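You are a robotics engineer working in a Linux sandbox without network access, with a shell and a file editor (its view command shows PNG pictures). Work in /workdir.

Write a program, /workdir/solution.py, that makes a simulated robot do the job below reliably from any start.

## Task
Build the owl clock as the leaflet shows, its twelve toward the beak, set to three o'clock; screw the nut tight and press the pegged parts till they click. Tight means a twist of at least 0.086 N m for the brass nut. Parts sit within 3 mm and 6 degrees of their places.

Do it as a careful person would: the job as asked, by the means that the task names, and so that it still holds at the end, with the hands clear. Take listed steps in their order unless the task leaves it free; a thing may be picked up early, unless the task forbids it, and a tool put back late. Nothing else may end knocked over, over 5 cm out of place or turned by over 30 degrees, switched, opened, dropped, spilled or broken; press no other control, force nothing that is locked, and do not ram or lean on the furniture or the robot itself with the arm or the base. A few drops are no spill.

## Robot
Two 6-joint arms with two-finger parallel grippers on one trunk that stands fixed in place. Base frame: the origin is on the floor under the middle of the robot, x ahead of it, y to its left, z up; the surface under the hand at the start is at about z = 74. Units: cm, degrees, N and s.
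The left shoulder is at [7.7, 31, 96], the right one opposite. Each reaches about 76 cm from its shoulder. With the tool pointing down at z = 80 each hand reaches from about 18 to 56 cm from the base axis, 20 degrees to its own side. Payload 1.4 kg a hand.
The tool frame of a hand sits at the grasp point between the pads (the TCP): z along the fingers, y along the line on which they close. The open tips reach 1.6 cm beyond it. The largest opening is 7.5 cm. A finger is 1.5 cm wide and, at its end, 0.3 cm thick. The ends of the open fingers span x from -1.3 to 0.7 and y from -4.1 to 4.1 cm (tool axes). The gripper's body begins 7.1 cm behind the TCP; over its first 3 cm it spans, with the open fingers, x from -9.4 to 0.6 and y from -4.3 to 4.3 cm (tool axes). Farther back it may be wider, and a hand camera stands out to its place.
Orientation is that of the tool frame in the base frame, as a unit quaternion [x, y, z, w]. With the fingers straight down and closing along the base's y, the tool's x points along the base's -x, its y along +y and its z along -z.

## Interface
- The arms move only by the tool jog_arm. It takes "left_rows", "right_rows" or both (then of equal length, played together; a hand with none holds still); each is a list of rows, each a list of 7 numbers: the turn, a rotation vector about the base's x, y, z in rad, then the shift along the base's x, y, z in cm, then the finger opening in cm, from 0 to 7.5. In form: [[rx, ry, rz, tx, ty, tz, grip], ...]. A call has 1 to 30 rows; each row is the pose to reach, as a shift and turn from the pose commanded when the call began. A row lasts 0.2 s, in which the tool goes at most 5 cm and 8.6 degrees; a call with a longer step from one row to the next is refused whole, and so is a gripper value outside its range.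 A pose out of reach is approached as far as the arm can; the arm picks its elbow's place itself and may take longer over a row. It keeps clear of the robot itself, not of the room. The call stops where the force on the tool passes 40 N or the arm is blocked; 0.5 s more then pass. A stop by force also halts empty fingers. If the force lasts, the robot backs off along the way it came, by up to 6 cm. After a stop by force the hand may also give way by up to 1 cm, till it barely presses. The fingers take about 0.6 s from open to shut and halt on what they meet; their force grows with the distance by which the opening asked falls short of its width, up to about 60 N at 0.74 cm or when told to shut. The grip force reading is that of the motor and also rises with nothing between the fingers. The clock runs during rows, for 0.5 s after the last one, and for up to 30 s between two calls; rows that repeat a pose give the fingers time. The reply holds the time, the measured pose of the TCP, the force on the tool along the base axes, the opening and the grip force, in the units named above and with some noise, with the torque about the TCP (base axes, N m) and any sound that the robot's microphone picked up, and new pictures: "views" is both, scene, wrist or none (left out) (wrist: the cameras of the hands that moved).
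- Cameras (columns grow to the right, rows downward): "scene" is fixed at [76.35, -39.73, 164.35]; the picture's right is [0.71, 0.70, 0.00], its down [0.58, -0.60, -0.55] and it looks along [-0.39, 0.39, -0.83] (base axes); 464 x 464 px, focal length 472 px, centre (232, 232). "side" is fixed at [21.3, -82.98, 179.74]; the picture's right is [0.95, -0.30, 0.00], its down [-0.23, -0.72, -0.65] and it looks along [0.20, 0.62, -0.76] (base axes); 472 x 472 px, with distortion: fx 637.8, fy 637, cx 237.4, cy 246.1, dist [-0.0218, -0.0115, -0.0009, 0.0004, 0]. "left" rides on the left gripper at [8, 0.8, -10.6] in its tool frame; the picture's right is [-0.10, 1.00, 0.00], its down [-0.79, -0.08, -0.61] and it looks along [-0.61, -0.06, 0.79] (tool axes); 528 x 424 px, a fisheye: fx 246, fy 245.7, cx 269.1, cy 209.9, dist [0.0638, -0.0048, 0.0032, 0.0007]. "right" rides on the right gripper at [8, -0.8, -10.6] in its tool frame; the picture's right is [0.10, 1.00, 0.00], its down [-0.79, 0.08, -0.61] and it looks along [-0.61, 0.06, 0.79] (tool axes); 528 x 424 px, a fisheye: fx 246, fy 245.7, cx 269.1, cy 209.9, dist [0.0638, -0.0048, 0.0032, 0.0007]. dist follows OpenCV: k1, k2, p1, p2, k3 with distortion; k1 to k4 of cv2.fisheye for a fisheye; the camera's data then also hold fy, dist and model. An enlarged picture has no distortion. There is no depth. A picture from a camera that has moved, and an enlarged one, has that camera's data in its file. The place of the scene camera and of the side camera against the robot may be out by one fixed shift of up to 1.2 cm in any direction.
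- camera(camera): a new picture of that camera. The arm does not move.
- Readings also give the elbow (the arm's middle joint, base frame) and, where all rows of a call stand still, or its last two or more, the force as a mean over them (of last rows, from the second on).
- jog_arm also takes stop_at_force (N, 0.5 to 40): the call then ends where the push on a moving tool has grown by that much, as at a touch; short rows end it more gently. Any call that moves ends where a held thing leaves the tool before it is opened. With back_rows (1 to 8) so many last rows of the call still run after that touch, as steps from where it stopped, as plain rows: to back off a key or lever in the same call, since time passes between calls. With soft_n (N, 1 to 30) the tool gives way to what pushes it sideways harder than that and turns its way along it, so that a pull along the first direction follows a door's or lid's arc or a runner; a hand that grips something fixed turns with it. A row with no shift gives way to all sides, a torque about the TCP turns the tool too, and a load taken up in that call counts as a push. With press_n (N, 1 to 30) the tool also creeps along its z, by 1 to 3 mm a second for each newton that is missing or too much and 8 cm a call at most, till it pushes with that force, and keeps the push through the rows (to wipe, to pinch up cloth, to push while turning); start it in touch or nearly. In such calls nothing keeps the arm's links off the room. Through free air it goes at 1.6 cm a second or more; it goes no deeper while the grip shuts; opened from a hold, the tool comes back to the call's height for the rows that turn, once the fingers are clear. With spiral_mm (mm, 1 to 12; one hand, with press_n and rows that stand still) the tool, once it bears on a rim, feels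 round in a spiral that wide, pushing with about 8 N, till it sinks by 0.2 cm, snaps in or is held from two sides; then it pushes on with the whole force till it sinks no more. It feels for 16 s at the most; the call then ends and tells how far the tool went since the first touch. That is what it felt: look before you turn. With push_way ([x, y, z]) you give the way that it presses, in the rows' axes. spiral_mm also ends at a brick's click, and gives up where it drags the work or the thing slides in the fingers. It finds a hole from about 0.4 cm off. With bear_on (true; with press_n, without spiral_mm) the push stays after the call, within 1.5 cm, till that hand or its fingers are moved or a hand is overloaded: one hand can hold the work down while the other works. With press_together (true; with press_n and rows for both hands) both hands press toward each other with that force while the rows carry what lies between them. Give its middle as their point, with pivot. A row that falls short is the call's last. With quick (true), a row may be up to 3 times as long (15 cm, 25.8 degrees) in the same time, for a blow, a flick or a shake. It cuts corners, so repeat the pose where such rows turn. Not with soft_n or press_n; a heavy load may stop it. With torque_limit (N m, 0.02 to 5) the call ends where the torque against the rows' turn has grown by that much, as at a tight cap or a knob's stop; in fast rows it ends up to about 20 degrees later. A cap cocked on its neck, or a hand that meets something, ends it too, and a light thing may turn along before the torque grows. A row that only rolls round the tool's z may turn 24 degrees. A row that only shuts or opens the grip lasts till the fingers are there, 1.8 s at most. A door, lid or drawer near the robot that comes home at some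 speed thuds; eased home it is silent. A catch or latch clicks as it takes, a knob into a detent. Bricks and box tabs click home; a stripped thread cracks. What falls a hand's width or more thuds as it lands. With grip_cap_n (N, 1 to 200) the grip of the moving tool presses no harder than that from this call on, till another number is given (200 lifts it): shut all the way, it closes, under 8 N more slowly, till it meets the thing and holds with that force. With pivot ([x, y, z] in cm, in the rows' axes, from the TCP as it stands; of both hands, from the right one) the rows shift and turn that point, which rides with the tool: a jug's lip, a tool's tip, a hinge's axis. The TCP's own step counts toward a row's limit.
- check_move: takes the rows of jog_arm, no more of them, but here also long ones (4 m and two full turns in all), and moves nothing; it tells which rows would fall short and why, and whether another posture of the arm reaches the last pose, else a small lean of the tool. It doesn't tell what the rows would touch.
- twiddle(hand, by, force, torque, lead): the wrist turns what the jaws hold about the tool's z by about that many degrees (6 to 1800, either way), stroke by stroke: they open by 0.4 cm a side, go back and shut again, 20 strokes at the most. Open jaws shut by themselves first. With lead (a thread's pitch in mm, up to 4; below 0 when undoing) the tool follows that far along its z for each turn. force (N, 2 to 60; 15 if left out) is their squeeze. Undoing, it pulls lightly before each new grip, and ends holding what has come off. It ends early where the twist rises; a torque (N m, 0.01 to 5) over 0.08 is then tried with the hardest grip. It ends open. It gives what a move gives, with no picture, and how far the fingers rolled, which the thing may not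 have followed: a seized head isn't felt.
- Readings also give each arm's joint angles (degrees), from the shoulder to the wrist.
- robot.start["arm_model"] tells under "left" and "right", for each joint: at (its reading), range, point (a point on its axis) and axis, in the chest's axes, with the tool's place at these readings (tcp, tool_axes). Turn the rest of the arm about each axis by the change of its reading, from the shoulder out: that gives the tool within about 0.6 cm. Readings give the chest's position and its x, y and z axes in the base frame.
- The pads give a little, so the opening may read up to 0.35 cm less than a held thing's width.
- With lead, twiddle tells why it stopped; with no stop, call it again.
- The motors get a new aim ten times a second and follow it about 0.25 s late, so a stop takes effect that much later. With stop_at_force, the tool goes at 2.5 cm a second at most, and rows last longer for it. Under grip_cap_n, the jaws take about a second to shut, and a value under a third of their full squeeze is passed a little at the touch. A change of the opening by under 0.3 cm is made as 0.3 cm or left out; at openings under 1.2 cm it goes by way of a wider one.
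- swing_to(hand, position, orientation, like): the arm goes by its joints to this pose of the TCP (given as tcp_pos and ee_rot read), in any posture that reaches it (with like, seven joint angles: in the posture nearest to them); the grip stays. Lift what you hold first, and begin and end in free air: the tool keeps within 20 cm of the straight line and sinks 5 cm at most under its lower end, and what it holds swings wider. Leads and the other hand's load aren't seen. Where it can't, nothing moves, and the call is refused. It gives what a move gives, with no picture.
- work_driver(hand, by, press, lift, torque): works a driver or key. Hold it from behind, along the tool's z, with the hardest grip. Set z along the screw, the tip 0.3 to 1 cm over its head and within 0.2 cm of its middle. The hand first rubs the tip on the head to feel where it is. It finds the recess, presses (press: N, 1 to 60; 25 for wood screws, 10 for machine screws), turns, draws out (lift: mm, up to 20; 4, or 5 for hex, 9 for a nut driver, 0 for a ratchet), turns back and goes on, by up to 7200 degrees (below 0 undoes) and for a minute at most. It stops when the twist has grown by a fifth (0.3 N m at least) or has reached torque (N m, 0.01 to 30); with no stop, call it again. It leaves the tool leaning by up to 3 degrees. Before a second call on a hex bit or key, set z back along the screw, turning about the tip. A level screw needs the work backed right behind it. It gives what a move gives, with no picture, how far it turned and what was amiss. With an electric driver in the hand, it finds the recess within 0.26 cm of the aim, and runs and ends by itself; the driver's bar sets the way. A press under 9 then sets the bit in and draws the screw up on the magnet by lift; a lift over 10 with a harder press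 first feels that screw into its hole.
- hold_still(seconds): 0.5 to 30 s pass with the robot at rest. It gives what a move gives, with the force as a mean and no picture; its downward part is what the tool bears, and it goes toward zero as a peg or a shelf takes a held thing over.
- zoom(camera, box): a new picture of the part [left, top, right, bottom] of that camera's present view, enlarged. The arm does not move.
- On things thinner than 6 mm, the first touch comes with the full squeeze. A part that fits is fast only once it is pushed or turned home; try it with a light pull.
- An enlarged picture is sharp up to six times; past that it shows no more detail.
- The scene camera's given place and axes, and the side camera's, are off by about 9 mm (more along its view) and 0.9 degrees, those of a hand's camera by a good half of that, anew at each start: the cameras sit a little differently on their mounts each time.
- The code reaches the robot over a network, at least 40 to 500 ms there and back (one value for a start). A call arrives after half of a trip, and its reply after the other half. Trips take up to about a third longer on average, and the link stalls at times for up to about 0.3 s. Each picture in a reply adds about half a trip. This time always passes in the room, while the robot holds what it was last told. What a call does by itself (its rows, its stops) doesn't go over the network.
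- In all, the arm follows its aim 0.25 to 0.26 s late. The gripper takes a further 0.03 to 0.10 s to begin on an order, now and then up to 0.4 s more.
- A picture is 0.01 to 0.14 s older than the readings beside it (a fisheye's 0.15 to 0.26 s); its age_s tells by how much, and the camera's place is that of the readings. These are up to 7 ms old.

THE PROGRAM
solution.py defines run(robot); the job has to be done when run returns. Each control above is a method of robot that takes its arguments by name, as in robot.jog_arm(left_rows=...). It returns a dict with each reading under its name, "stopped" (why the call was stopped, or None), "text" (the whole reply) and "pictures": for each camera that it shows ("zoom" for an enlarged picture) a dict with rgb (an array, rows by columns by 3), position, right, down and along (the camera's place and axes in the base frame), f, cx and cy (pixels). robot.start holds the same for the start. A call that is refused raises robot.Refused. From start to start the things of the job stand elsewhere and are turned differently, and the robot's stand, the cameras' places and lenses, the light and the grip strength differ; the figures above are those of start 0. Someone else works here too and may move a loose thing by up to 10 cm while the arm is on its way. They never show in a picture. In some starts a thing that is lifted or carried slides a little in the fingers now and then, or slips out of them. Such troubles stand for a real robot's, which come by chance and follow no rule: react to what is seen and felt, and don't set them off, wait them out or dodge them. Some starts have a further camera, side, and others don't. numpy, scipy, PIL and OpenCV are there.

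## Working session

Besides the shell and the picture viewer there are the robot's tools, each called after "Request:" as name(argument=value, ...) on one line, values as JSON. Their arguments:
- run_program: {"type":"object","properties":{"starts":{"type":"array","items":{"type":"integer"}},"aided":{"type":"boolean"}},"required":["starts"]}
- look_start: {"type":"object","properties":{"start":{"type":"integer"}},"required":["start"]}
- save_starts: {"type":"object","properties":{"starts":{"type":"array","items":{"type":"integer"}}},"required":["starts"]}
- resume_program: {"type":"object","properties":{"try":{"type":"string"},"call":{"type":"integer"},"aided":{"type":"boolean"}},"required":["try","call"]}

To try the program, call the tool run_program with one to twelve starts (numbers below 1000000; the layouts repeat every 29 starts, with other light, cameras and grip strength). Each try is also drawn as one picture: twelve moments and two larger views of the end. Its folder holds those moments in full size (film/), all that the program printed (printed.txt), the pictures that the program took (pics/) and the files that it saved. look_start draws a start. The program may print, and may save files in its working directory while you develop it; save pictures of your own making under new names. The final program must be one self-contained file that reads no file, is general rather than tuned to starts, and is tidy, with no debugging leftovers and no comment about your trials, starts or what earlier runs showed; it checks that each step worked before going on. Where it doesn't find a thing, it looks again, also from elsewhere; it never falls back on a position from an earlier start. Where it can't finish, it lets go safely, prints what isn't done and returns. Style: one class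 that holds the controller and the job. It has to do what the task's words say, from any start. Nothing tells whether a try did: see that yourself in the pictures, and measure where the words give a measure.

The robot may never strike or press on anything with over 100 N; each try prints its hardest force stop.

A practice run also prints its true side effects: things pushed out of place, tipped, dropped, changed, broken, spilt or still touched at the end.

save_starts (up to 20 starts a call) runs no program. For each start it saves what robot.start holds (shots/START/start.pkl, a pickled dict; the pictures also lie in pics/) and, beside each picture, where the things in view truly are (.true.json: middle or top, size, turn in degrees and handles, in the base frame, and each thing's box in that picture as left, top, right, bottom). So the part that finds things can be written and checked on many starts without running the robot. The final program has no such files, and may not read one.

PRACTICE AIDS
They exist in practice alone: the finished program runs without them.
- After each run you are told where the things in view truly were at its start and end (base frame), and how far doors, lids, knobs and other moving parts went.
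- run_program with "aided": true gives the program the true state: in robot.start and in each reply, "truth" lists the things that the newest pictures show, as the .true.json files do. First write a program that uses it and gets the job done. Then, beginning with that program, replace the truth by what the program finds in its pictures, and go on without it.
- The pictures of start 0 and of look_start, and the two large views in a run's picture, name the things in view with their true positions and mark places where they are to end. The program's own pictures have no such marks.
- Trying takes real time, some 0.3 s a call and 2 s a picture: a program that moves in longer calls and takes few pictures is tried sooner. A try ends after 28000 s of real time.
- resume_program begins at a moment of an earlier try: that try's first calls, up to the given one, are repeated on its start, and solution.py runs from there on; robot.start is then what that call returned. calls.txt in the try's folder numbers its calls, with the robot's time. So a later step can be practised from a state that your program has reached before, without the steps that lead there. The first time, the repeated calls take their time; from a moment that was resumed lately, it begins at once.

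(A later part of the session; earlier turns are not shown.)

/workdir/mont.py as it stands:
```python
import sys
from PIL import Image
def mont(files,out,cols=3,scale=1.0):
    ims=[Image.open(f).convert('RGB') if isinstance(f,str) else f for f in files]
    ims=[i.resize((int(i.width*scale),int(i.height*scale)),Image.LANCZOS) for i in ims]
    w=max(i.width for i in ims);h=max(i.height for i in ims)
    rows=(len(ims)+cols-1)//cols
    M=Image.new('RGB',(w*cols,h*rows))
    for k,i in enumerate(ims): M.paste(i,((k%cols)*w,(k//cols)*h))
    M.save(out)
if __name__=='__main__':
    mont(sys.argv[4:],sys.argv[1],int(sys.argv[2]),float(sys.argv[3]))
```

View /workdir/tmp/a.png

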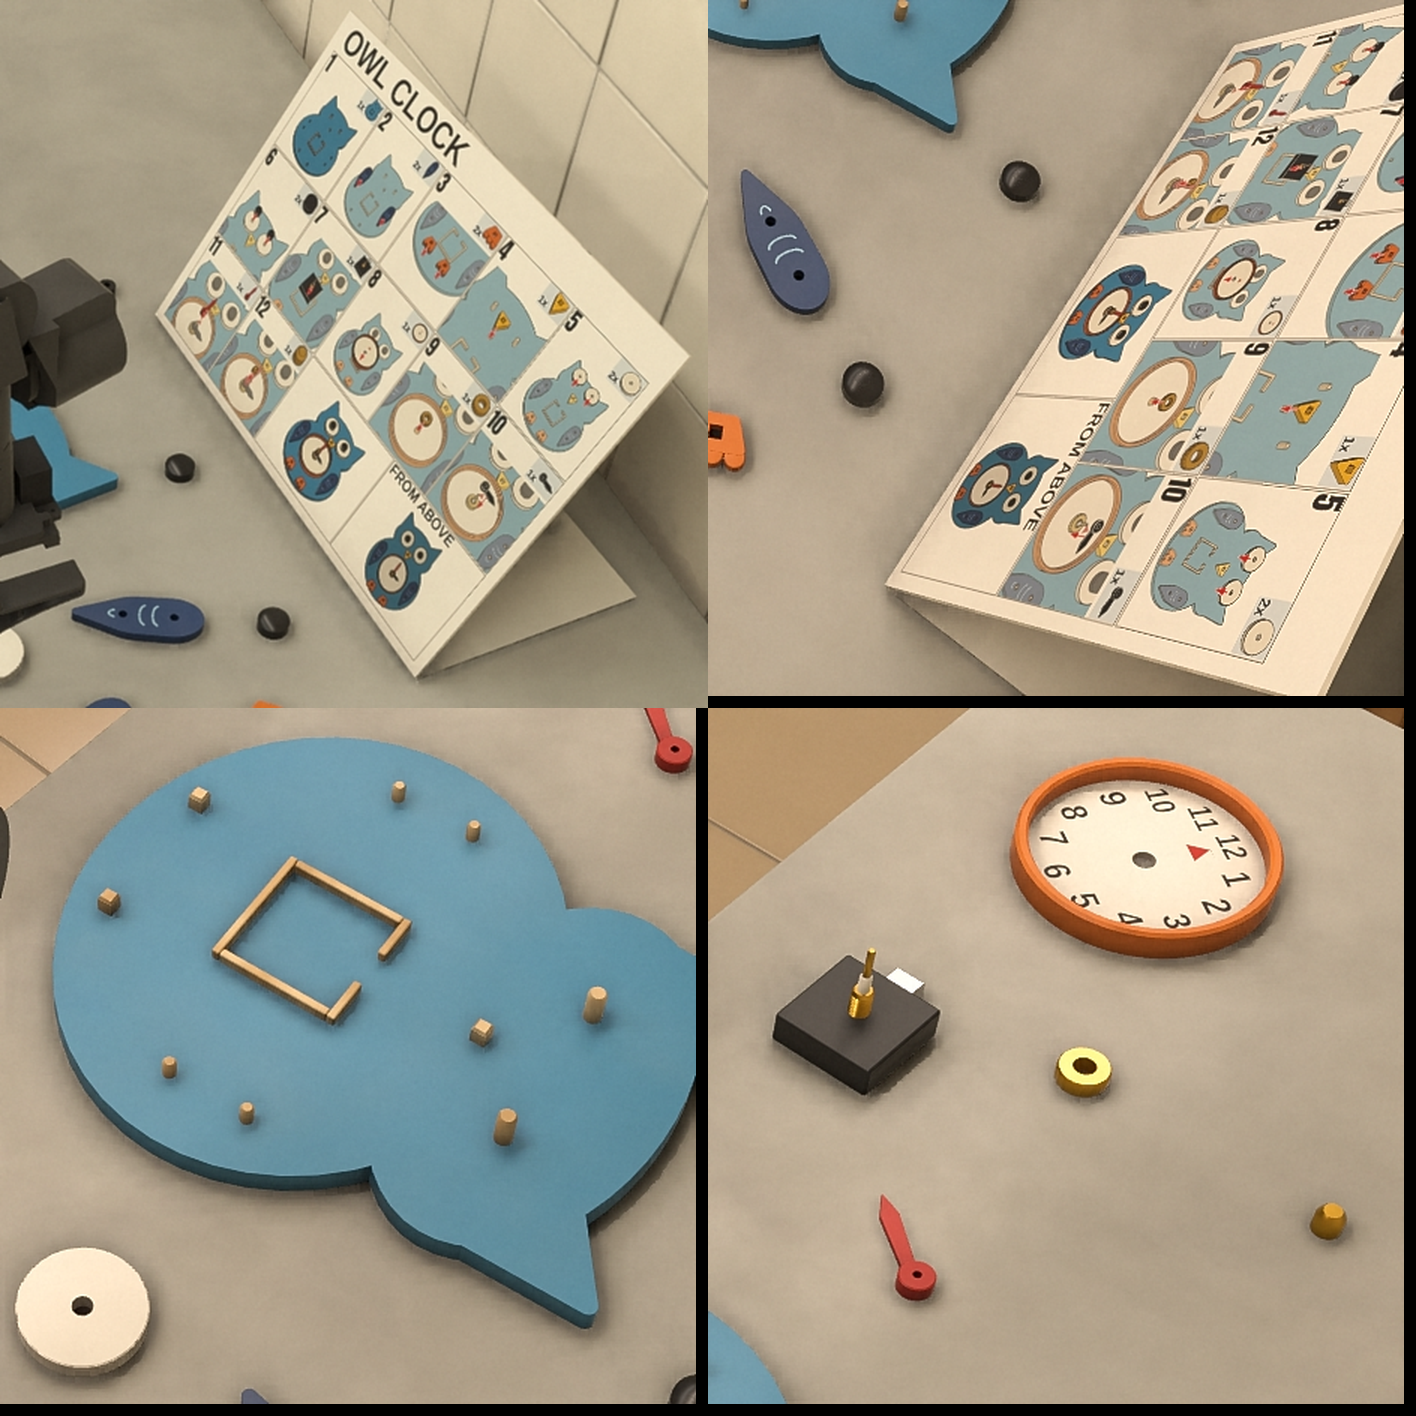

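View /workdir/tmp/b.png

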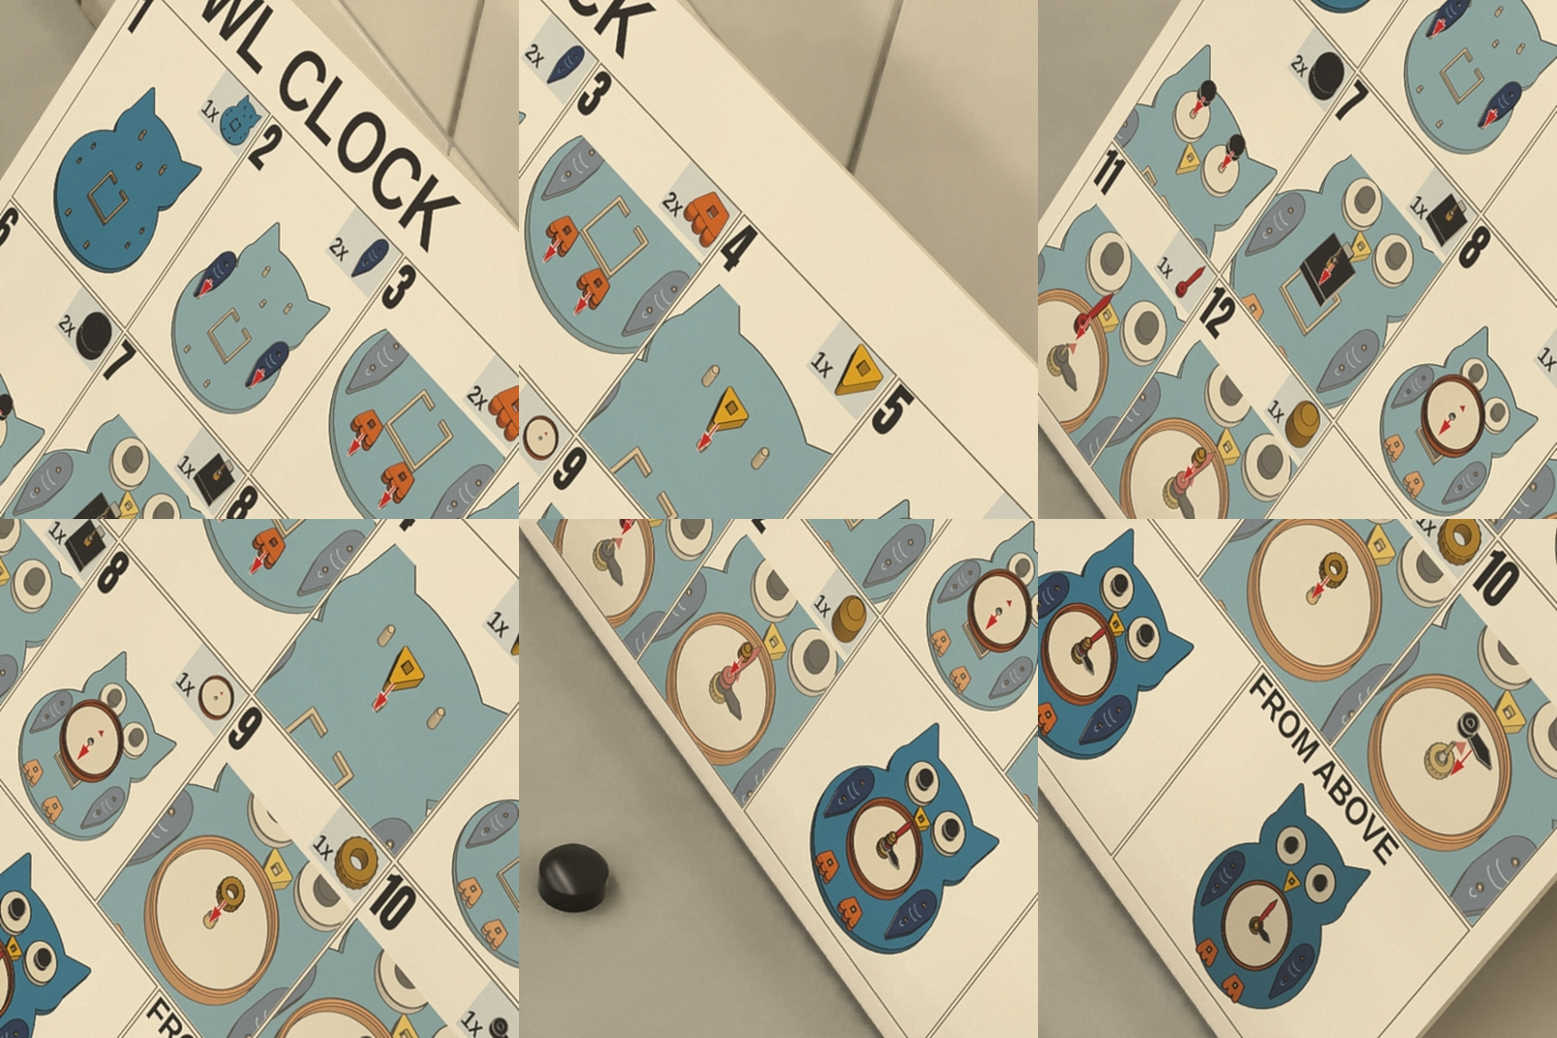

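```bash
cd /workdir; python3 mont.py tmp/a.png 4 0.9 $(for i in 1 2 3 4 5 6 7 8 9 10 11 12; do echo shots/$i/pics/000_scene.png; done); python3 - <<'EOF'
import json,pickle,glob
for s in range(15):
    st=pickle.load(open(f'shots/{s}/start.pkl','rb'))
    th={}
    for f in glob.glob(f'shots/{s}/pics/*.true.json'):
        for t in json.load(open(f))['things']:
            th[(t['name'],tuple(t['centre']))]=t
    print('---',s,list(st['pictures']),st['left_tcp_pos'],st['right_tcp_pos'],st['chest position'],len(th))
    p=st['pictures']['scene'];print(p['position'],p['along'],p['f'],p['rgb'].shape, st['pictures']['left']['rgb'].shape,st['pictures']['left']['f'])
    print('; '.join(f"{t['name']} {t['centre']} {t['yaw']} {t['size']}" for k,t in sorted(th.items())))
EOF
```

```text
--- 0 ['scene', 'right', 'left', 'side'] [34.5, 49.9, 95.53] [34.4, -19.09, 95.42] [0.02, 0.01, 95.99] 16
[ 76.35 -39.73 164.35] [-0.3866  0.3947 -0.8335] 471.9 (464, 464, 3) (424, 528, 3) 246.0
brass nut [41.3, 44.9, 74.4] 159.0 [2.4, 2.4, 0.8]; centre cap [53.8, 44.8, 74.5] -7.0 [1.3, 1.3, 1.1]; clock face [35.6, 58.2, 74.7] -36.0 [12.3, 12.3, 1.4]; clock movement [32.5, 40.9, 76.6] -1.0 [5.2, 6.6, 5.2]; eye disc [34.0, -17.5, 74.4] -165.0 [5.2, 4.9, 0.9]; eye disc [43.1, -7.9, 74.4] 108.0 [5.2, 4.9, 0.9]; hour hand [64.0, 26.0, 74.4] -113.0 [4.3, 1.5, 0.8]; minute hand [41.4, 31.7, 74.4] 53.0 [1.5, 5.8, 0.8]; owl beak [38.1, -36.2, 74.6] 2.0 [2.8, 2.8, 1.2]; owl board [42.3, 11.5, 75.4] -82.0 [23.6, 28.9, 2.9]; owl foot [53.1, -27.2, 74.5] -144.0 [3.7, 2.9, 0.9]; owl foot [60.0, -19.7, 74.5] 34.0 [3.7, 2.9, 0.9]; owl pupil [63.0, 5.2, 74.7] -121.0 [2.4, 2.4, 1.4]; owl pupil [64.0, -11.4, 74.7] 104.0 [2.4, 2.4, 1.4]; owl wing [46.9, -17.6, 74.4] -60.0 [3.6, 9.8, 0.9]; owl wing [54.6, -8.1, 74.4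] -112.0 [3.6, 9.8, 0.9]
--- 1 ['scene', 'right', 'left', 'side'] [26.42, 45.83, 101.55] [34.37, -19.09, 95.45] [0.0, 0.02, 96.01] 16
[  3.35  81.53 191.95] [ 0.2828 -0.524  -0.8034] 637.4 (464, 464, 3) (424, 528, 3) 246.0
brass nut [38.2, 37.0, 74.4] -80.0 [2.4, 2.4, 0.8]; centre cap [30.7, 43.0, 74.5] 28.0 [1.3, 1.3, 1.1]; clock face [53.0, 42.1, 74.7] -84.0 [12.3, 12.3, 1.4]; clock movement [41.2, 49.8, 76.6] 17.0 [5.2, 6.6, 5.2]; eye disc [49.1, -7.2, 74.4] -80.0 [5.2, 4.9, 0.9]; eye disc [66.6, -9.4, 74.4] 117.0 [5.2, 4.9, 0.9]; hour hand [50.1, 56.3, 74.4] 164.0 [4.3, 1.5, 0.8]; minute hand [70.0, 33.4, 74.4] 103.0 [1.5, 5.8, 0.8]; owl beak [54.4, -28.7, 74.6] 134.0 [2.8, 2.8, 1.2]; owl board [53.4, 12.1, 75.4] -84.0 [23.6, 28.9, 2.9]; owl foot [48.8, -35.2, 74.5] 152.0 [3.7, 2.9, 0.9]; owl foot [57.3, -6.5, 74.5] -89.0 [3.7, 2.9, 0.9]; owl pupil [32.3, -17.6, 74.7] 38.0 [2.4, 2.4, 1.4]; owl pupil [47.8, -17.6, 74.7] 21.0 [2.4, 2.4, 1.4]; owl wing [37.3, -31.6, 74.4] -86.0 [3.6, 9.8, 0.9]; owl wing [39.3, -15.0, 74.4] 170.0 [3.6, 9.8, 0.9]
--- 2 ['scene', 'right', 'left', 'side'] [32.03, 8.51, 95.68] [32.59, -22.16, 95.36] [0.0, 0.01, 95.98] 16
[ 27.08 113.12 173.46] [ 0.1227 -0.6961 -0.7074] 637.4 (464, 464, 3) (424, 528, 3) 246.0
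brass nut [54.5, 57.1, 74.4] 178.0 [2.4, 2.4, 0.8]; centre cap [64.2, 32.6, 74.5] -149.0 [1.3, 1.3, 1.1]; clock face [46.5, 35.2, 74.7] -169.0 [12.3, 12.3, 1.4]; clock movement [33.9, 38.2, 76.6] 6.0 [5.2, 6.6, 5.2]; eye disc [46.2, -40.2, 74.4] -65.0 [5.2, 4.9, 0.9]; eye disc [53.2, -16.5, 74.4] 174.0 [5.2, 4.9, 0.9]; hour hand [24.6, 33.9, 74.4] 145.0 [4.3, 1.5, 0.8]; minute hand [34.4, 50.6, 74.4] 57.0 [1.5, 5.8, 0.8]; owl beak [36.1, -23.9, 74.6] 16.0 [2.8, 2.8, 1.2]; owl board [44.6, 10.7, 75.4] -90.0 [23.6, 28.9, 2.9]; owl foot [25.6, -7.4, 74.5] -96.0 [3.7, 2.9, 0.9]; owl foot [46.5, -30.8, 74.5] -92.0 [3.7, 2.9, 0.9]; owl pupil [29.7, -18.5, 74.7] 135.0 [2.4, 2.4, 1.4]; owl pupil [39.1, -10.3, 74.7] 116.0 [2.4, 2.4, 1.4]; owl wing [31.7, -9.6, 74.4] 10.0 [3.6, 9.8, 0.9]; owl wing [45.0, -19.6, 74.4] 26.0 [3.6, 9.8, 0.9]
--- 3 ['scene', 'right', 'left', 'side'] [35.11, 18.42, 95.42] [26.0, -7.26, 97.76] [0.01, 0.01, 95.99] 16
[ 62.79 -60.6  149.46] [-0.2377  0.6188 -0.7487] 499.7 (464, 464, 3) (424, 528, 3) 246.0
brass nut [43.5, 59.1, 74.4] 165.0 [2.4, 2.4, 0.8]; centre cap [35.7, 56.0, 74.5] -58.0 [1.3, 1.3, 1.1]; clock face [55.1, 37.3, 74.7] -147.0 [12.3, 12.3, 1.4]; clock movement [30.4, 33.2, 76.6] 173.0 [5.2, 6.6, 5.2]; eye disc [38.5, -3.3, 74.4] 13.0 [5.2, 4.9, 0.9]; eye disc [47.4, -25.0, 74.4] 5.0 [5.2, 4.9, 0.9]; hour hand [30.2, 44.3, 74.4] -51.0 [4.3, 1.5, 0.8]; minute hand [40.3, 51.2, 74.4] -22.0 [1.5, 5.8, 0.8]; owl beak [27.8, 1.7, 74.6] -6.0 [2.8, 2.8, 1.2]; owl board [46.1, 14.0, 75.4] -93.0 [23.6, 28.9, 2.9]; owl foot [41.8, -18.2, 74.5] 15.0 [3.7, 2.9, 0.9]; owl foot [47.7, -34.5, 74.5] -110.0 [3.7, 2.9, 0.9]; owl pupil [27.5, -3.7, 74.7] -138.0 [2.4, 2.4, 1.4]; owl pupil [34.9, -22.6, 74.7] 70.0 [2.4, 2.4, 1.4]; owl wing [53.7, -5.2, 74.4] -52.0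 [3.6, 9.8, 0.9]; owl wing [60.2, -27.9, 74.4] 49.0 [3.6, 9.8, 0.9]
--- 4 ['scene', 'right', 'left', 'side'] [30.74, 12.38, 95.54] [28.77, -16.95, 99.73] [0.01, 0.02, 96.01] 16
[ 58.32 -65.47 152.54] [-0.1534  0.6124 -0.7755] 483.6 (464, 464, 3) (424, 528, 3) 246.0
brass nut [45.3, 37.1, 74.4] -137.0 [2.4, 2.4, 0.8]; centre cap [42.2, 23.6, 74.5] -87.0 [1.3, 1.3, 1.1]; clock face [57.7, 41.2, 74.7] -102.0 [12.3, 12.3, 1.4]; clock movement [39.5, 60.3, 76.6] -166.0 [5.2, 6.6, 5.2]; eye disc [41.3, -15.4, 74.4] 40.0 [5.2, 4.9, 0.9]; eye disc [58.2, -37.5, 74.4] 53.0 [5.2, 4.9, 0.9]; hour hand [39.2, 40.3, 74.4] 57.0 [4.3, 1.5, 0.8]; minute hand [54.6, 27.4, 74.4] -81.0 [1.5, 5.8, 0.8]; owl beak [33.2, -29.8, 74.6] -30.0 [2.8, 2.8, 1.2]; owl board [57.4, 9.4, 75.4] 1.0 [23.6, 28.9, 2.9]; owl foot [39.2, -30.9, 74.5] 99.0 [3.7, 2.9, 0.9]; owl foot [55.6, -29.7, 74.5] 67.0 [3.7, 2.9, 0.9]; owl pupil [41.7, -25.6, 74.7] 70.0 [2.4, 2.4, 1.4]; owl pupil [61.4, -13.6, 74.7] 146.0 [2.4, 2.4, 1.4]; owl wing [52.5, -12.5, 74.4] 107.0 [3.6, 9.8, 0.9]; owl wing [67.9, -27.7, 74.4] 27.0 [3.6, 9.8, 0.9]
--- 5 ['scene', 'right', 'left', 'side'] [21.37, 51.38, 101.21] [29.6, -40.39, 94.94] [-0.0, 0.01, 95.99] 16
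[ 82.87 -63.73 142.28] [-0.3661  0.7229 -0.5859] 534.9 (464, 464, 3) (424, 528, 3) 246.0
brass nut [55.1, 48.3, 74.4] -47.0 [2.4, 2.4, 0.8]; centre cap [57.6, 43.0, 74.5] -112.0 [1.3, 1.3, 1.1]; clock face [44.3, 42.8, 74.7] -74.0 [12.3, 12.3, 1.4]; clock movement [56.1, 64.8, 76.6] 111.0 [5.2, 6.6, 5.2]; eye disc [29.8, -11.9, 74.4] 67.0 [5.2, 4.9, 0.9]; eye disc [55.3, -7.3, 74.4] -86.0 [5.2, 4.9, 0.9]; hour hand [30.9, 62.0, 74.4] 72.0 [4.3, 1.5, 0.8]; minute hand [30.7, 38.1, 74.4] 125.0 [1.5, 5.8, 0.8]; owl beak [32.2, 0.0, 74.6] 85.0 [2.8, 2.8, 1.2]; owl board [43.2, 20.2, 75.4] -91.0 [23.6, 28.9, 2.9]; owl foot [35.5, -28.2, 74.5] 114.0 [3.7, 2.9, 0.9]; owl foot [41.0, -16.9, 74.5] -48.0 [3.7, 2.9, 0.9]; owl pupil [38.9, 3.0, 74.7] -124.0 [2.4, 2.4, 1.4]; owl pupil [47.1, -7.4, 74.7] 140.0 [2.4, 2.4, 1.4]; owl wing [57.3, 1.1, 74.4] -104.0 [3.6, 9.8, 0.9]; owl wing [66.2, -6.5, 74.4] 94.0 [3.6, 9.8, 0.9]
--- 6 ['scene', 'right', 'left', 'side'] [30.82, 12.68, 95.37] [26.74, -45.45, 99.05] [-0.0, 0.0, 96.02] 16
[ 82.94 -42.88 173.37] [-0.3398  0.3764 -0.8619] 535.1 (464, 464, 3) (424, 528, 3) 246.0
brass nut [36.2, 45.1, 74.4] -20.0 [2.4, 2.4, 0.8]; centre cap [54.2, 44.2, 74.5] -47.0 [1.3, 1.3, 1.1]; clock face [54.6, 34.9, 74.7] -174.0 [12.3, 12.3, 1.4]; clock movement [41.1, 34.2, 76.6] 90.0 [5.2, 6.6, 5.2]; eye disc [37.2, -33.6, 74.4] -153.0 [5.2, 4.9, 0.9]; eye disc [50.5, -21.1, 74.4] 118.0 [5.2, 4.9, 0.9]; hour hand [49.1, 62.1, 74.4] 155.0 [4.3, 1.5, 0.8]; minute hand [39.7, 27.2, 74.4] -138.0 [1.5, 5.8, 0.8]; owl beak [38.2, -8.5, 74.6] 28.0 [2.8, 2.8, 1.2]; owl board [46.5, 8.4, 75.4] -84.0 [23.6, 28.9, 2.9]; owl foot [36.6, -22.6, 74.5] -71.0 [3.7, 2.9, 0.9]; owl foot [59.9, -11.8, 74.5] 91.0 [3.7, 2.9, 0.9]; owl pupil [52.3, -31.1, 74.7] -90.0 [2.4, 2.4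, 1.4]; owl pupil [65.2, -4.9, 74.7] -17.0 [2.4, 2.4, 1.4]; owl wing [49.8, -12.6, 74.4] -97.0 [3.6, 9.8, 0.9]; owl wing [66.2, -23.2, 74.4] -180.0 [3.6, 9.8, 0.9]
--- 7 ['scene', 'right', 'left', 'side'] [34.37, 19.56, 95.37] [36.13, -46.81, 95.35] [-0.01, 0.01, 95.99] 16
[ 71.81 -57.99 168.16] [-0.2694  0.566  -0.7792] 476.9 (464, 464, 3) (424, 528, 3) 246.0
brass nut [67.1, 61.1, 74.4] -57.0 [2.4, 2.4, 0.8]; centre cap [68.2, 27.9, 74.5] 69.0 [1.3, 1.3, 1.1]; clock face [55.3, 41.6, 74.7] -82.0 [12.3, 12.3, 1.4]; clock movement [42.3, 38.8, 76.6] -18.0 [5.2, 6.6, 5.2]; eye disc [55.7, -21.6, 74.4] 69.0 [5.2, 4.9, 0.9]; eye disc [60.9, -2.5, 74.4] 81.0 [5.2, 4.9, 0.9]; hour hand [52.3, 53.8, 74.4] 11.0 [4.3, 1.5, 0.8]; minute hand [68.9, 36.6, 74.4] -169.0 [1.5, 5.8, 0.8]; owl beak [46.2, -3.9, 74.6] -56.0 [2.8, 2.8, 1.2]; owl board [50.3, 19.3, 75.4] -88.0 [23.6, 28.9, 2.9]; owl foot [31.6, -3.5, 74.5] -155.0 [3.7, 2.9, 0.9]; owl foot [57.2, -11.3, 74.5] -21.0 [3.7, 2.9, 0.9]; owl pupil [47.8, -17.0, 74.7] -148.0 [2.4, 2.4, 1.4]; owl pupil [54.9, -2.9, 74.7] -10.0 [2.4, 2.4, 1.4]; owl wing [38.9, -21.9, 74.4] 122.0 [3.6, 9.8, 0.9]; owl wing [47.1, 2.1, 74.4] 93.0 [3.6, 9.8, 0.9]
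--- 8 ['scene', 'right', 'left', 'side'] [34.83, 18.64, 95.45] [27.79, -43.87, 100.32] [0.01, -0.01, 95.99] 16
[ 72.79 -86.44 181.77] [-0.1944  0.6411 -0.7424] 637.4 (464, 464, 3) (424, 528, 3) 246.0
brass nut [42.5, 32.7, 74.4] 8.0 [2.4, 2.4, 0.8]; centre cap [51.3, 37.8, 74.5] 18.0 [1.3, 1.3, 1.1]; clock face [66.2, 36.7, 74.7] -110.0 [12.3, 12.3, 1.4]; clock movement [44.7, 57.2, 76.6] -153.0 [5.2, 6.6, 5.2]; eye disc [41.5, -3.8, 74.4] -170.0 [5.2, 4.9, 0.9]; eye disc [48.9, -30.3, 74.4] -22.0 [5.2, 4.9, 0.9]; hour hand [65.0, 49.4, 74.4] 48.0 [4.3, 1.5, 0.8]; minute hand [46.2, 42.4, 74.4] 104.0 [1.5, 5.8, 0.8]; owl beak [36.9, -10.1, 74.6] -116.0 [2.8, 2.8, 1.2]; owl board [50.8, 14.0, 75.4] -85.0 [23.6, 28.9, 2.9]; owl foot [30.9, 7.3, 74.5] 44.0 [3.7, 2.9, 0.9]; owl foot [35.3, -20.1, 74.5] 147.0 [3.7, 2.9, 0.9]; owl pupil [41.2, -16.9, 74.7] -89.0 [2.4, 2.4, 1.4]; owl pupil [49.0, -19.0, 74.7] -10.0 [2.4, 2.4, 1.4]; owl wing [60.4, -5.4, 74.4] -114.0 [3.6, 9.8, 0.9]; owl wing [62.3, -15.7, 74.4] 64.0 [3.6, 9.8, 0.9]
--- 9 ['scene', 'right', 'left', 'side'] [28.5, 42.74, 95.45] [32.85, -21.86, 99.86] [-0.0, -0.0, 96.01] 16
[ 18.91 -44.9  174.82] [ 0.2317  0.3533 -0.9064] 439.4 (464, 464, 3) (424, 528, 3) 246.0
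brass nut [29.5, 48.4, 74.4] 16.0 [2.4, 2.4, 0.8]; centre cap [36.9, 36.0, 74.5] -11.0 [1.3, 1.3, 1.1]; clock face [47.4, 54.6, 74.7] 62.0 [12.3, 12.3, 1.4]; clock movement [42.6, 27.9, 76.6] -115.0 [5.2, 6.6, 5.2]; eye disc [33.0, -17.2, 74.4] -131.0 [5.2, 4.9, 0.9]; eye disc [43.9, -43.6, 74.4] -15.0 [5.2, 4.9, 0.9]; hour hand [63.2, 27.3, 74.4] 38.0 [4.3, 1.5, 0.8]; minute hand [30.7, 25.9, 74.4] -82.0 [1.5, 5.8, 0.8]; owl beak [42.6, -31.4, 74.6] -59.0 [2.8, 2.8, 1.2]; owl board [41.2, 6.9, 75.4] -87.0 [23.6, 28.9, 2.9]; owl foot [33.7, -44.5, 74.5] 50.0 [3.7, 2.9, 0.9]; owl foot [47.4, -21.9, 74.5] 101.0 [3.7, 2.9, 0.9]; owl pupil [37.6, -32.7, 74.7] 159.0 [2.4, 2.4, 1.4]; owl pupil [49.1, -33.2, 74.7] -125.0 [2.4, 2.4, 1.4]; owl wing [62.3, 0.1, 74.4] 145.0 [3.6, 9.8, 0.9]; owl wing [69.5, -23.6, 74.4] 156.0 [3.6, 9.8, 0.9]
--- 10 ['scene', 'right', 'left', 'side'] [30.24, 14.53, 101.56] [26.48, -46.09, 97.34] [0.0, 0.0, 96.01] 16
[ 10.59 104.38 168.93] [ 0.3185 -0.6746 -0.6659] 637.4 (464, 464, 3) (424, 528, 3) 246.0
brass nut [37.9, 34.4, 74.4] -30.0 [2.4, 2.4, 0.8]; centre cap [59.7, 27.2, 74.5] 120.0 [1.3, 1.3, 1.1]; clock face [61.4, 37.2, 74.7] 81.0 [12.3, 12.3, 1.4]; clock movement [47.7, 31.0, 76.6] -160.0 [5.2, 6.6, 5.2]; eye disc [53.9, -23.8, 74.4] -58.0 [5.2, 4.9, 0.9]; eye disc [72.7, -35.8, 74.4] 44.0 [5.2, 4.9, 0.9]; hour hand [39.7, 51.3, 74.4] 105.0 [4.3, 1.5, 0.8]; minute hand [38.8, 40.9, 74.4] 153.0 [1.5, 5.8, 0.8]; owl beak [61.9, -19.7, 74.6] 20.0 [2.8, 2.8, 1.2]; owl board [52.3, 9.9, 75.4] -97.0 [23.6, 28.9, 2.9]; owl foot [54.7, -15.9, 74.5] -104.0 [3.7, 2.9, 0.9]; owl foot [61.3, -27.7, 74.5] -138.0 [3.7, 2.9, 0.9]; owl pupil [37.2, -25.1, 74.7] 59.0 [2.4, 2.4, 1.4]; owl pupil [69.5, -23.6, 74.7] -88.0 [2.4, 2.4, 1.4]; owl wing [45.9, -12.9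, 74.4] 74.0 [3.6, 9.8, 0.9]; owl wing [66.2, -12.1, 74.4] -111.0 [3.6, 9.8, 0.9]
--- 11 ['scene', 'right', 'left', 'side'] [28.76, 42.07, 97.87] [35.01, -26.53, 95.45] [-0.01, -0.0, 96.0] 16
[ 82.2  -86.67 179.82] [-0.2344  0.5943 -0.7694] 637.4 (464, 464, 3) (424, 528, 3) 246.0
brass nut [32.6, 21.0, 74.4] -132.0 [2.4, 2.4, 0.8]; centre cap [73.8, 23.6, 74.5] 147.0 [1.3, 1.3, 1.1]; clock face [47.4, 29.1, 74.7] -104.0 [12.3, 12.3, 1.4]; clock movement [44.4, 51.6, 76.6] 43.0 [5.2, 6.6, 5.2]; eye disc [69.6, 15.1, 74.4] 124.0 [5.2, 4.9, 0.9]; eye disc [69.9, -39.2, 74.4] 160.0 [5.2, 4.9, 0.9]; hour hand [34.5, 42.2, 74.4] 38.0 [4.3, 1.5, 0.8]; minute hand [57.8, 28.1, 74.4] 14.0 [1.5, 5.8, 0.8]; owl beak [41.3, -39.2, 74.6] -111.0 [2.8, 2.8, 1.2]; owl board [49.0, 5.0, 75.4] -90.0 [23.6, 28.9, 2.9]; owl foot [37.4, -32.0, 74.5] 144.0 [3.7, 2.9, 0.9]; owl foot [42.8, -11.1, 74.5] -72.0 [3.7, 2.9, 0.9]; owl pupil [37.6, -21.1, 74.7] -175.0 [2.4, 2.4, 1.4]; owl pupil [66.3, -16.9, 74.7] 91.0 [2.4, 2.4, 1.4]; owl wing [52.2, -14.0, 74.4] -76.0 [3.6, 9.8, 0.9]; owl wing [55.1, -27.9, 74.4] 44.0 [3.6, 9.8, 0.9]
--- 12 ['scene', 'right', 'left', 'side'] [27.89, 44.06, 99.01] [34.21, -19.68, 95.5] [0.01, -0.02, 96.0] 16
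[-22.82 104.38 215.25] [ 0.3992 -0.5448 -0.7375] 637.4 (464, 464, 3) (424, 528, 3) 246.0
brass nut [32.2, 37.8, 74.4] 171.0 [2.4, 2.4, 0.8]; centre cap [37.6, 22.4, 74.5] 95.0 [1.3, 1.3, 1.1]; clock face [52.2, 37.9, 74.7] -155.0 [12.3, 12.3, 1.4]; clock movement [37.2, 29.9, 76.6] 9.0 [5.2, 6.6, 5.2]; eye disc [64.1, -6.5, 74.4] -64.0 [5.2, 4.9, 0.9]; eye disc [69.0, -16.6, 74.4] -10.0 [5.2, 4.9, 0.9]; hour hand [39.2, 51.7, 74.4] -135.0 [4.3, 1.5, 0.8]; minute hand [30.4, 19.9, 74.4] -30.0 [1.5, 5.8, 0.8]; owl beak [47.9, -22.8, 74.6] 16.0 [2.8, 2.8, 1.2]; owl board [47.0, 5.1, 75.4] 1.0 [23.6, 28.9, 2.9]; owl foot [38.4, -22.3, 74.5] -60.0 [3.7, 2.9, 0.9]; owl foot [48.2, -16.0, 74.5] -87.0 [3.7, 2.9, 0.9]; owl pupil [34.0, -15.1, 74.7] 34.0 [2.4, 2.4, 1.4]; owl pupil [39.4, -27.9, 74.7] -76.0 [2.4, 2.4, 1.4]; owl wing [37.2, -36.0, 74.4] 102.0 [3.6, 9.8, 0.9]; owl wing [68.6, -32.9, 74.4] -145.0 [3.6, 9.8, 0.9]
--- 13 ['scene', 'right', 'left', 'side'] [36.63, 20.44, 95.42] [28.2, -42.9, 97.99] [0.0, -0.0, 95.99] 16
[  3.47  91.02 140.44] [ 0.4027 -0.6885 -0.6031] 395.1 (464, 464, 3) (424, 528, 3) 246.0
brass nut [29.0, 37.1, 74.4] -163.0 [2.4, 2.4, 0.8]; centre cap [48.8, 56.1, 74.5] 113.0 [1.3, 1.3, 1.1]; clock face [65.2, 47.8, 74.7] 40.0 [12.3, 12.3, 1.4]; clock movement [47.7, 64.0, 76.6] 57.0 [5.2, 6.6, 5.2]; eye disc [36.2, -22.9, 74.4] 103.0 [5.2, 4.9, 0.9]; eye disc [55.9, -15.3, 74.4] -98.0 [5.2, 4.9, 0.9]; hour hand [39.4, 54.5, 74.4] 100.0 [4.3, 1.5, 0.8]; minute hand [44.5, 42.1, 74.4] 83.0 [1.5, 5.8, 0.8]; owl beak [43.4, -0.8, 74.6] -53.0 [2.8, 2.8, 1.2]; owl board [44.9, 18.3, 75.4] -79.0 [23.6, 28.9, 2.9]; owl foot [30.3, -6.3, 74.5] 126.0 [3.7, 2.9, 0.9]; owl foot [46.1, -31.8, 74.5] -126.0 [3.7, 2.9, 0.9]; owl pupil [49.2, -25.3, 74.7] 25.0 [2.4, 2.4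, 1.4]; owl pupil [55.4, 0.1, 74.7] 37.0 [2.4, 2.4, 1.4]; owl wing [39.9, -13.4, 74.4] 44.0 [3.6, 9.8, 0.9]; owl wing [55.8, -7.0, 74.4] -105.0 [3.6, 9.8, 0.9]
--- 14 ['scene', 'right', 'left', 'side'] [25.32, 9.53, 101.08] [32.93, -22.12, 95.25] [-0.0, 0.01, 96.0] 16
[  6.71  72.84 146.53] [ 0.4029 -0.6077 -0.6844] 510.6 (464, 464, 3) (424, 528, 3) 246.0
brass nut [42.6, 47.3, 74.4] -133.0 [2.4, 2.4, 0.8]; centre cap [33.8, 28.2, 74.5] -65.0 [1.3, 1.3, 1.1]; clock face [44.2, 30.7, 74.7] 2.0 [12.3, 12.3, 1.4]; clock movement [30.7, 35.9, 76.6] 113.0 [5.2, 6.6, 5.2]; eye disc [38.0, -20.3, 74.4] 133.0 [5.2, 4.9, 0.9]; eye disc [40.9, -11.0, 74.4] 149.0 [5.2, 4.9, 0.9]; hour hand [34.8, 47.4, 74.4] 73.0 [4.3, 1.5, 0.8]; minute hand [57.4, 43.0, 74.4] -28.0 [1.5, 5.8, 0.8]; owl beak [30.5, -27.4, 74.6] 123.0 [2.8, 2.8, 1.2]; owl board [39.0, 10.0, 75.4] -90.0 [23.6, 28.9, 2.9]; owl foot [24.8, -11.1, 74.5] 108.0 [3.7, 2.9, 0.9]; owl foot [33.4, -8.0, 74.5] 173.0 [3.7, 2.9, 0.9]; owl pupil [48.8, -15.5, 74.7] -116.0 [2.4, 2.4, 1.4]; owl pupil [58.8, -23.9, 74.7] 15.0 [2.4, 2.4, 1.4]; owl wing [35.1, -36.9, 74.4] 26.0 [3.6, 9.8, 0.9]; owl wing [58.1, -12.7, 74.4] -177.0 [3.6, 9.8, 0.9]
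```

View /workdir/tmp/a.png

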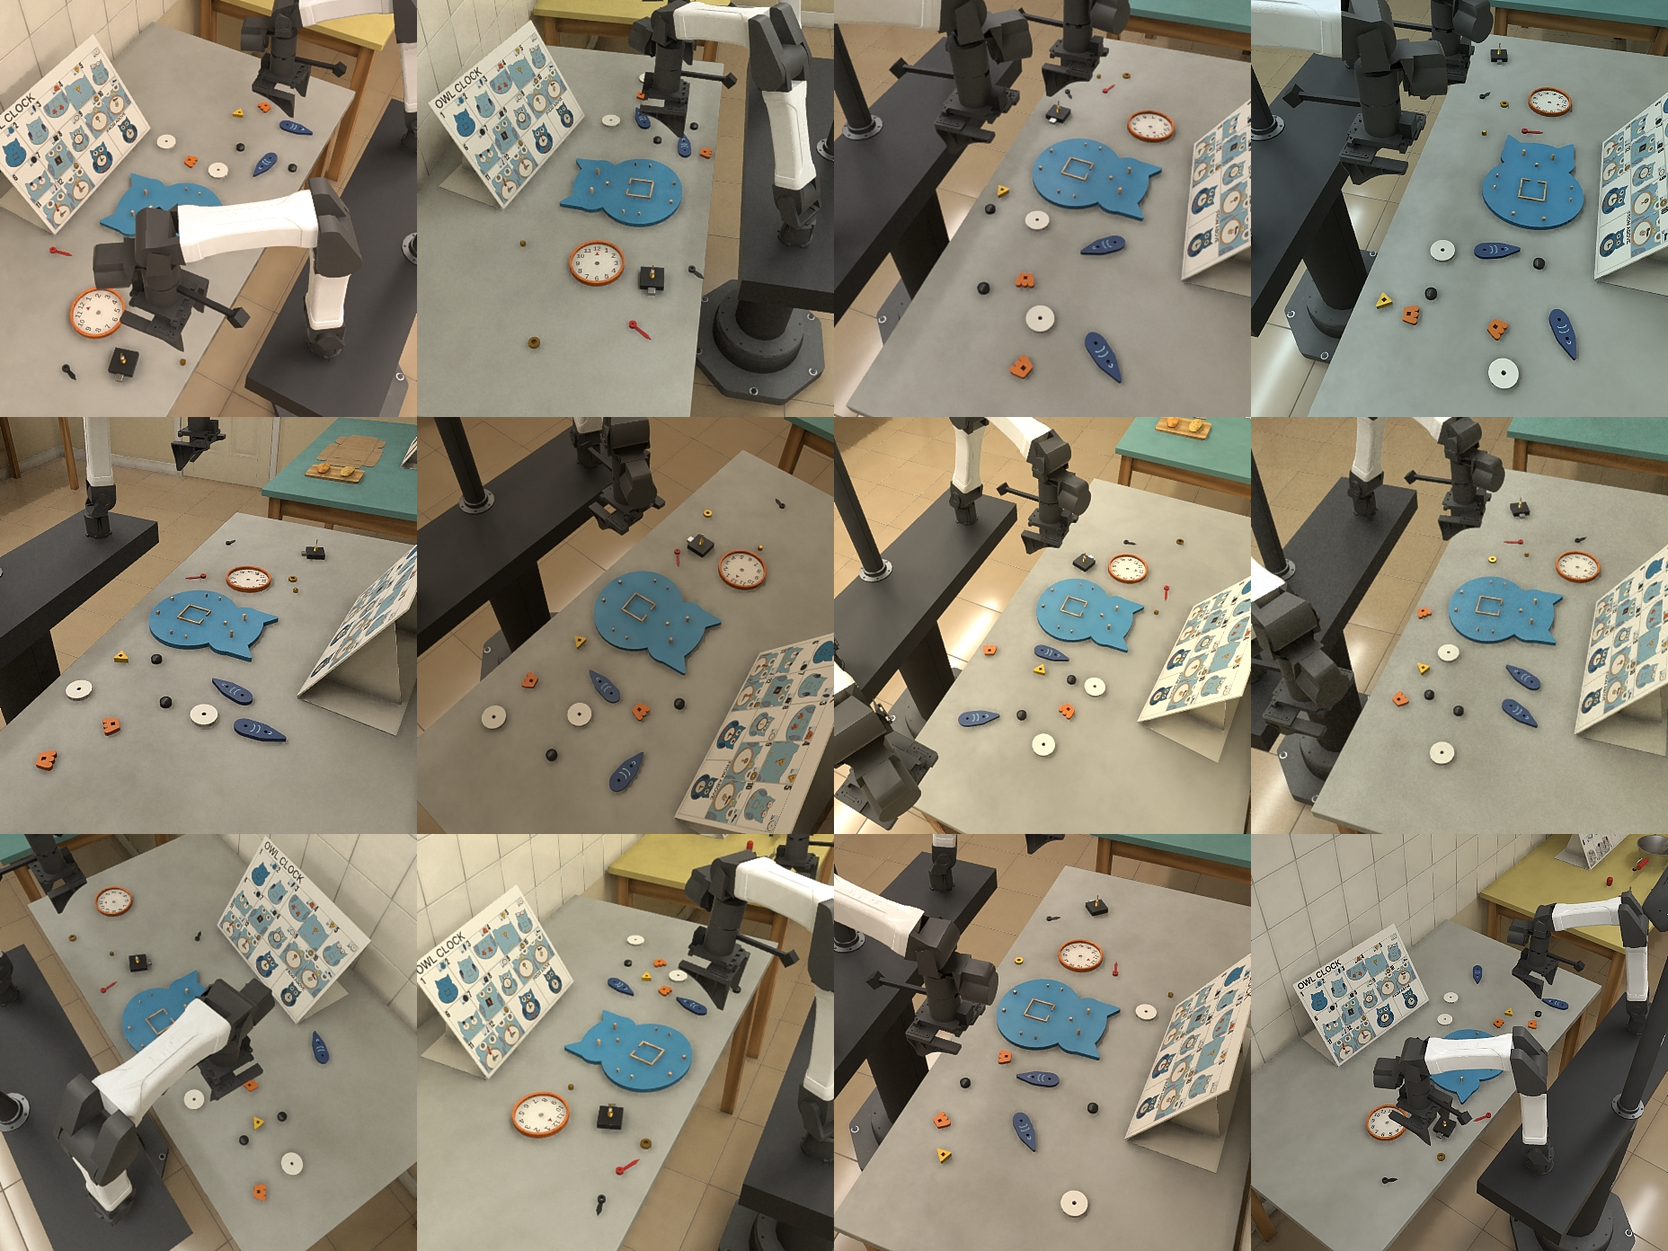

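```bash
cd /workdir
python3 - <<'EOF'
import pickle,numpy as np
from scipy.spatial.transform import Rotation as R
np.set_printoptions(precision=3,suppress=True,linewidth=150)
def fk(m,q,full=False):
    T=np.eye(4); out=[]
    for i in range(7):
        a=np.array(m['axis'][i]);p=np.array(m['point'][i])
        out.append((T[:3,:3]@p+T[:3,3],T[:3,:3]@a))
        if np.linalg.norm(a)<.5: continue
        Rm=R.from_rotvec(a/np.linalg.norm(a)*np.radians(q[i]-m['at'][i])).as_matrix()
        M=np.eye(4);M[:3,:3]=Rm;M[:3,3]=p-Rm@p
        T=T@M
    E=np.eye(4);E[:3,:3]=np.array(m['tool_axes']).T;E[:3,3]=m['tcp']
    return (T@E,out) if full else T@E
for s in (0,1,5):
    st=pickle.load(open(f'shots/{s}/start.pkl','rb'))
    for h in('left','right'):
        m=st['arm_model'][h]
        T,o=fk(m,[0,0,0,90,0,90,0],True)
        print(s,h,T[:3].ravel())
        if s==0:
            for p,a in o: print('   ',p,a)
    p=st['pictures']['left']; print({k:v for k,v in p.items() if k!='rgb'})
    for h in('left','right'):
        p=st['pictures'][h]
        Rt=R.from_quat(st[h+'_ee_rot']).as_matrix()
        print(h,Rt.T@(p['position']-st[h+'_tcp_pos']),Rt.T@p['right'],Rt.T@p['along'],p['f'],p['fy'],p['cx'],p['cy'],p['dist'])
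EOF
python3 mont.py tmp/a.png 2 1.5 shots/0/pics/000_right.png shots/3/pics/000_left.png shots/7/pics/000_left.png shots/11/pics/000_right.png
```

```text
0 left [ 0.    -0.     1.    56.532  0.     1.     0.    30.011 -1.     0.     0.    28.005]
    [ 6.   30.   -4.09] [ 0.  0. -1.]
    [ 8.005 29.998  0.   ] [-0.  1.  0.]
    [ 8.005 29.998  0.   ] [0. 0. 0.]
    [ 8.001 29.997 26.401] [-0.  1. -0.]
    [32.499 30.001 32.401] [-0.  1.  0.]
    [39.899 30.001 36.354] [-0. -0.  1.]
    [43.431 30.003 32.397] [-1. -0. -0.]
0 right [  0.     -0.      1.     56.527  -0.      1.     -0.    -30.001  -1.     -0.      0.     28.004]
    [  6.   -30.    -4.09] [0. 0. 1.]
    [  7.999 -30.     -0.   ] [-0.  1.  0.]
    [  7.999 -30.     -0.   ] [0. 0. 0.]
    [  8.    -29.994  26.397] [-0.  1.  0.]
    [ 32.499 -29.995  32.396] [-0.  1.  0.]
    [ 39.891 -30.002  36.343] [ 0.  0. -1.]
    [ 43.419 -29.999  32.403] [ 1. -0.  0.]
{'position': array([ 26.39,  50.46, 106.16]), 'right': array([0.085, 0.996, 0.02 ]), 'down': array([ 0.782, -0.079,  0.619]), 'along': array([ 0.618, -0.037, -0.785]), 'f': 246.0, 'cx': 269.1, 'cy': 209.9, 'fy': 245.7, 'dist': array([ 0.064, -0.005,  0.003,  0.001]), 'model': 'fisheye', 'age_s': 0.181}
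left [  8.016   0.87  -10.68 ] [-0.097  0.995  0.001] [-0.611 -0.06   0.789] 246.0 245.7 269.1 209.9 [ 0.064 -0.005  0.003  0.001]
right [  7.96   -0.788 -10.611] [ 0.097  0.995 -0.001] [-0.61  0.06  0.79] 246.0 245.7 269.1 209.9 [ 0.064 -0.005  0.003  0.001]
1 left [-0.     0.     1.    56.53  -0.     1.    -0.    29.999 -1.    -0.    -0.    27.99 ]
1 right [ -0.     -0.      1.     56.525  -0.      1.     -0.    -29.998  -1.     -0.      0.     28.002]
{'position': array([ 18.44,  46.43, 112.25]), 'right': array([ 0.085,  0.996, -0.002]), 'down': array([ 0.788, -0.067,  0.612]), 'along': array([ 0.609, -0.053, -0.791]), 'f': 246.0, 'cx': 269.1, 'cy': 209.9, 'fy': 245.7, 'dist': array([ 0.064, -0.005,  0.003,  0.001]), 'model': 'fisheye', 'age_s': 0.219}
left [  7.992   0.69  -10.685] [-0.099  0.995 -0.   ] [-0.61 -0.06  0.79] 246.0 245.7 269.1 209.9 [ 0.064 -0.005  0.003  0.001]
right [  7.91   -0.723 -10.596] [0.097 0.995 0.001] [-0.61   0.058  0.79 ] 246.0 245.7 269.1 209.9 [ 0.064 -0.005  0.003  0.001]
5 left [ 0.     0.     1.    56.526 -0.     1.    -0.    29.999 -1.     0.     0.    28.   ]
5 right [  0.      0.      1.     56.537  -0.      1.     -0.    -30.001  -1.     -0.      0.     28.004]
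{'position': array([ 13.6 ,  52.04, 111.99]), 'right': array([0.084, 0.996, 0.006]), 'down': array([ 0.794, -0.071,  0.604]), 'along': array([ 0.602, -0.046, -0.797]), 'f': 246.0, 'cx': 269.1, 'cy': 209.9, 'fy': 245.7, 'dist': array([ 0.064, -0.005,  0.003,  0.001]), 'model': 'fisheye', 'age_s': 0.212}
left [  7.867   0.877 -10.694] [-0.098  0.995  0.003] [-0.609 -0.062  0.791] 246.0 245.7 269.1 209.9 [ 0.064 -0.005  0.003  0.001]
right [  7.976  -0.808 -10.573] [ 0.096  0.995 -0.   ] [-0.61   0.059  0.79 ] 246.0 245.7 269.1 209.9 [ 0.064 -0.005  0.003  0.001]
```

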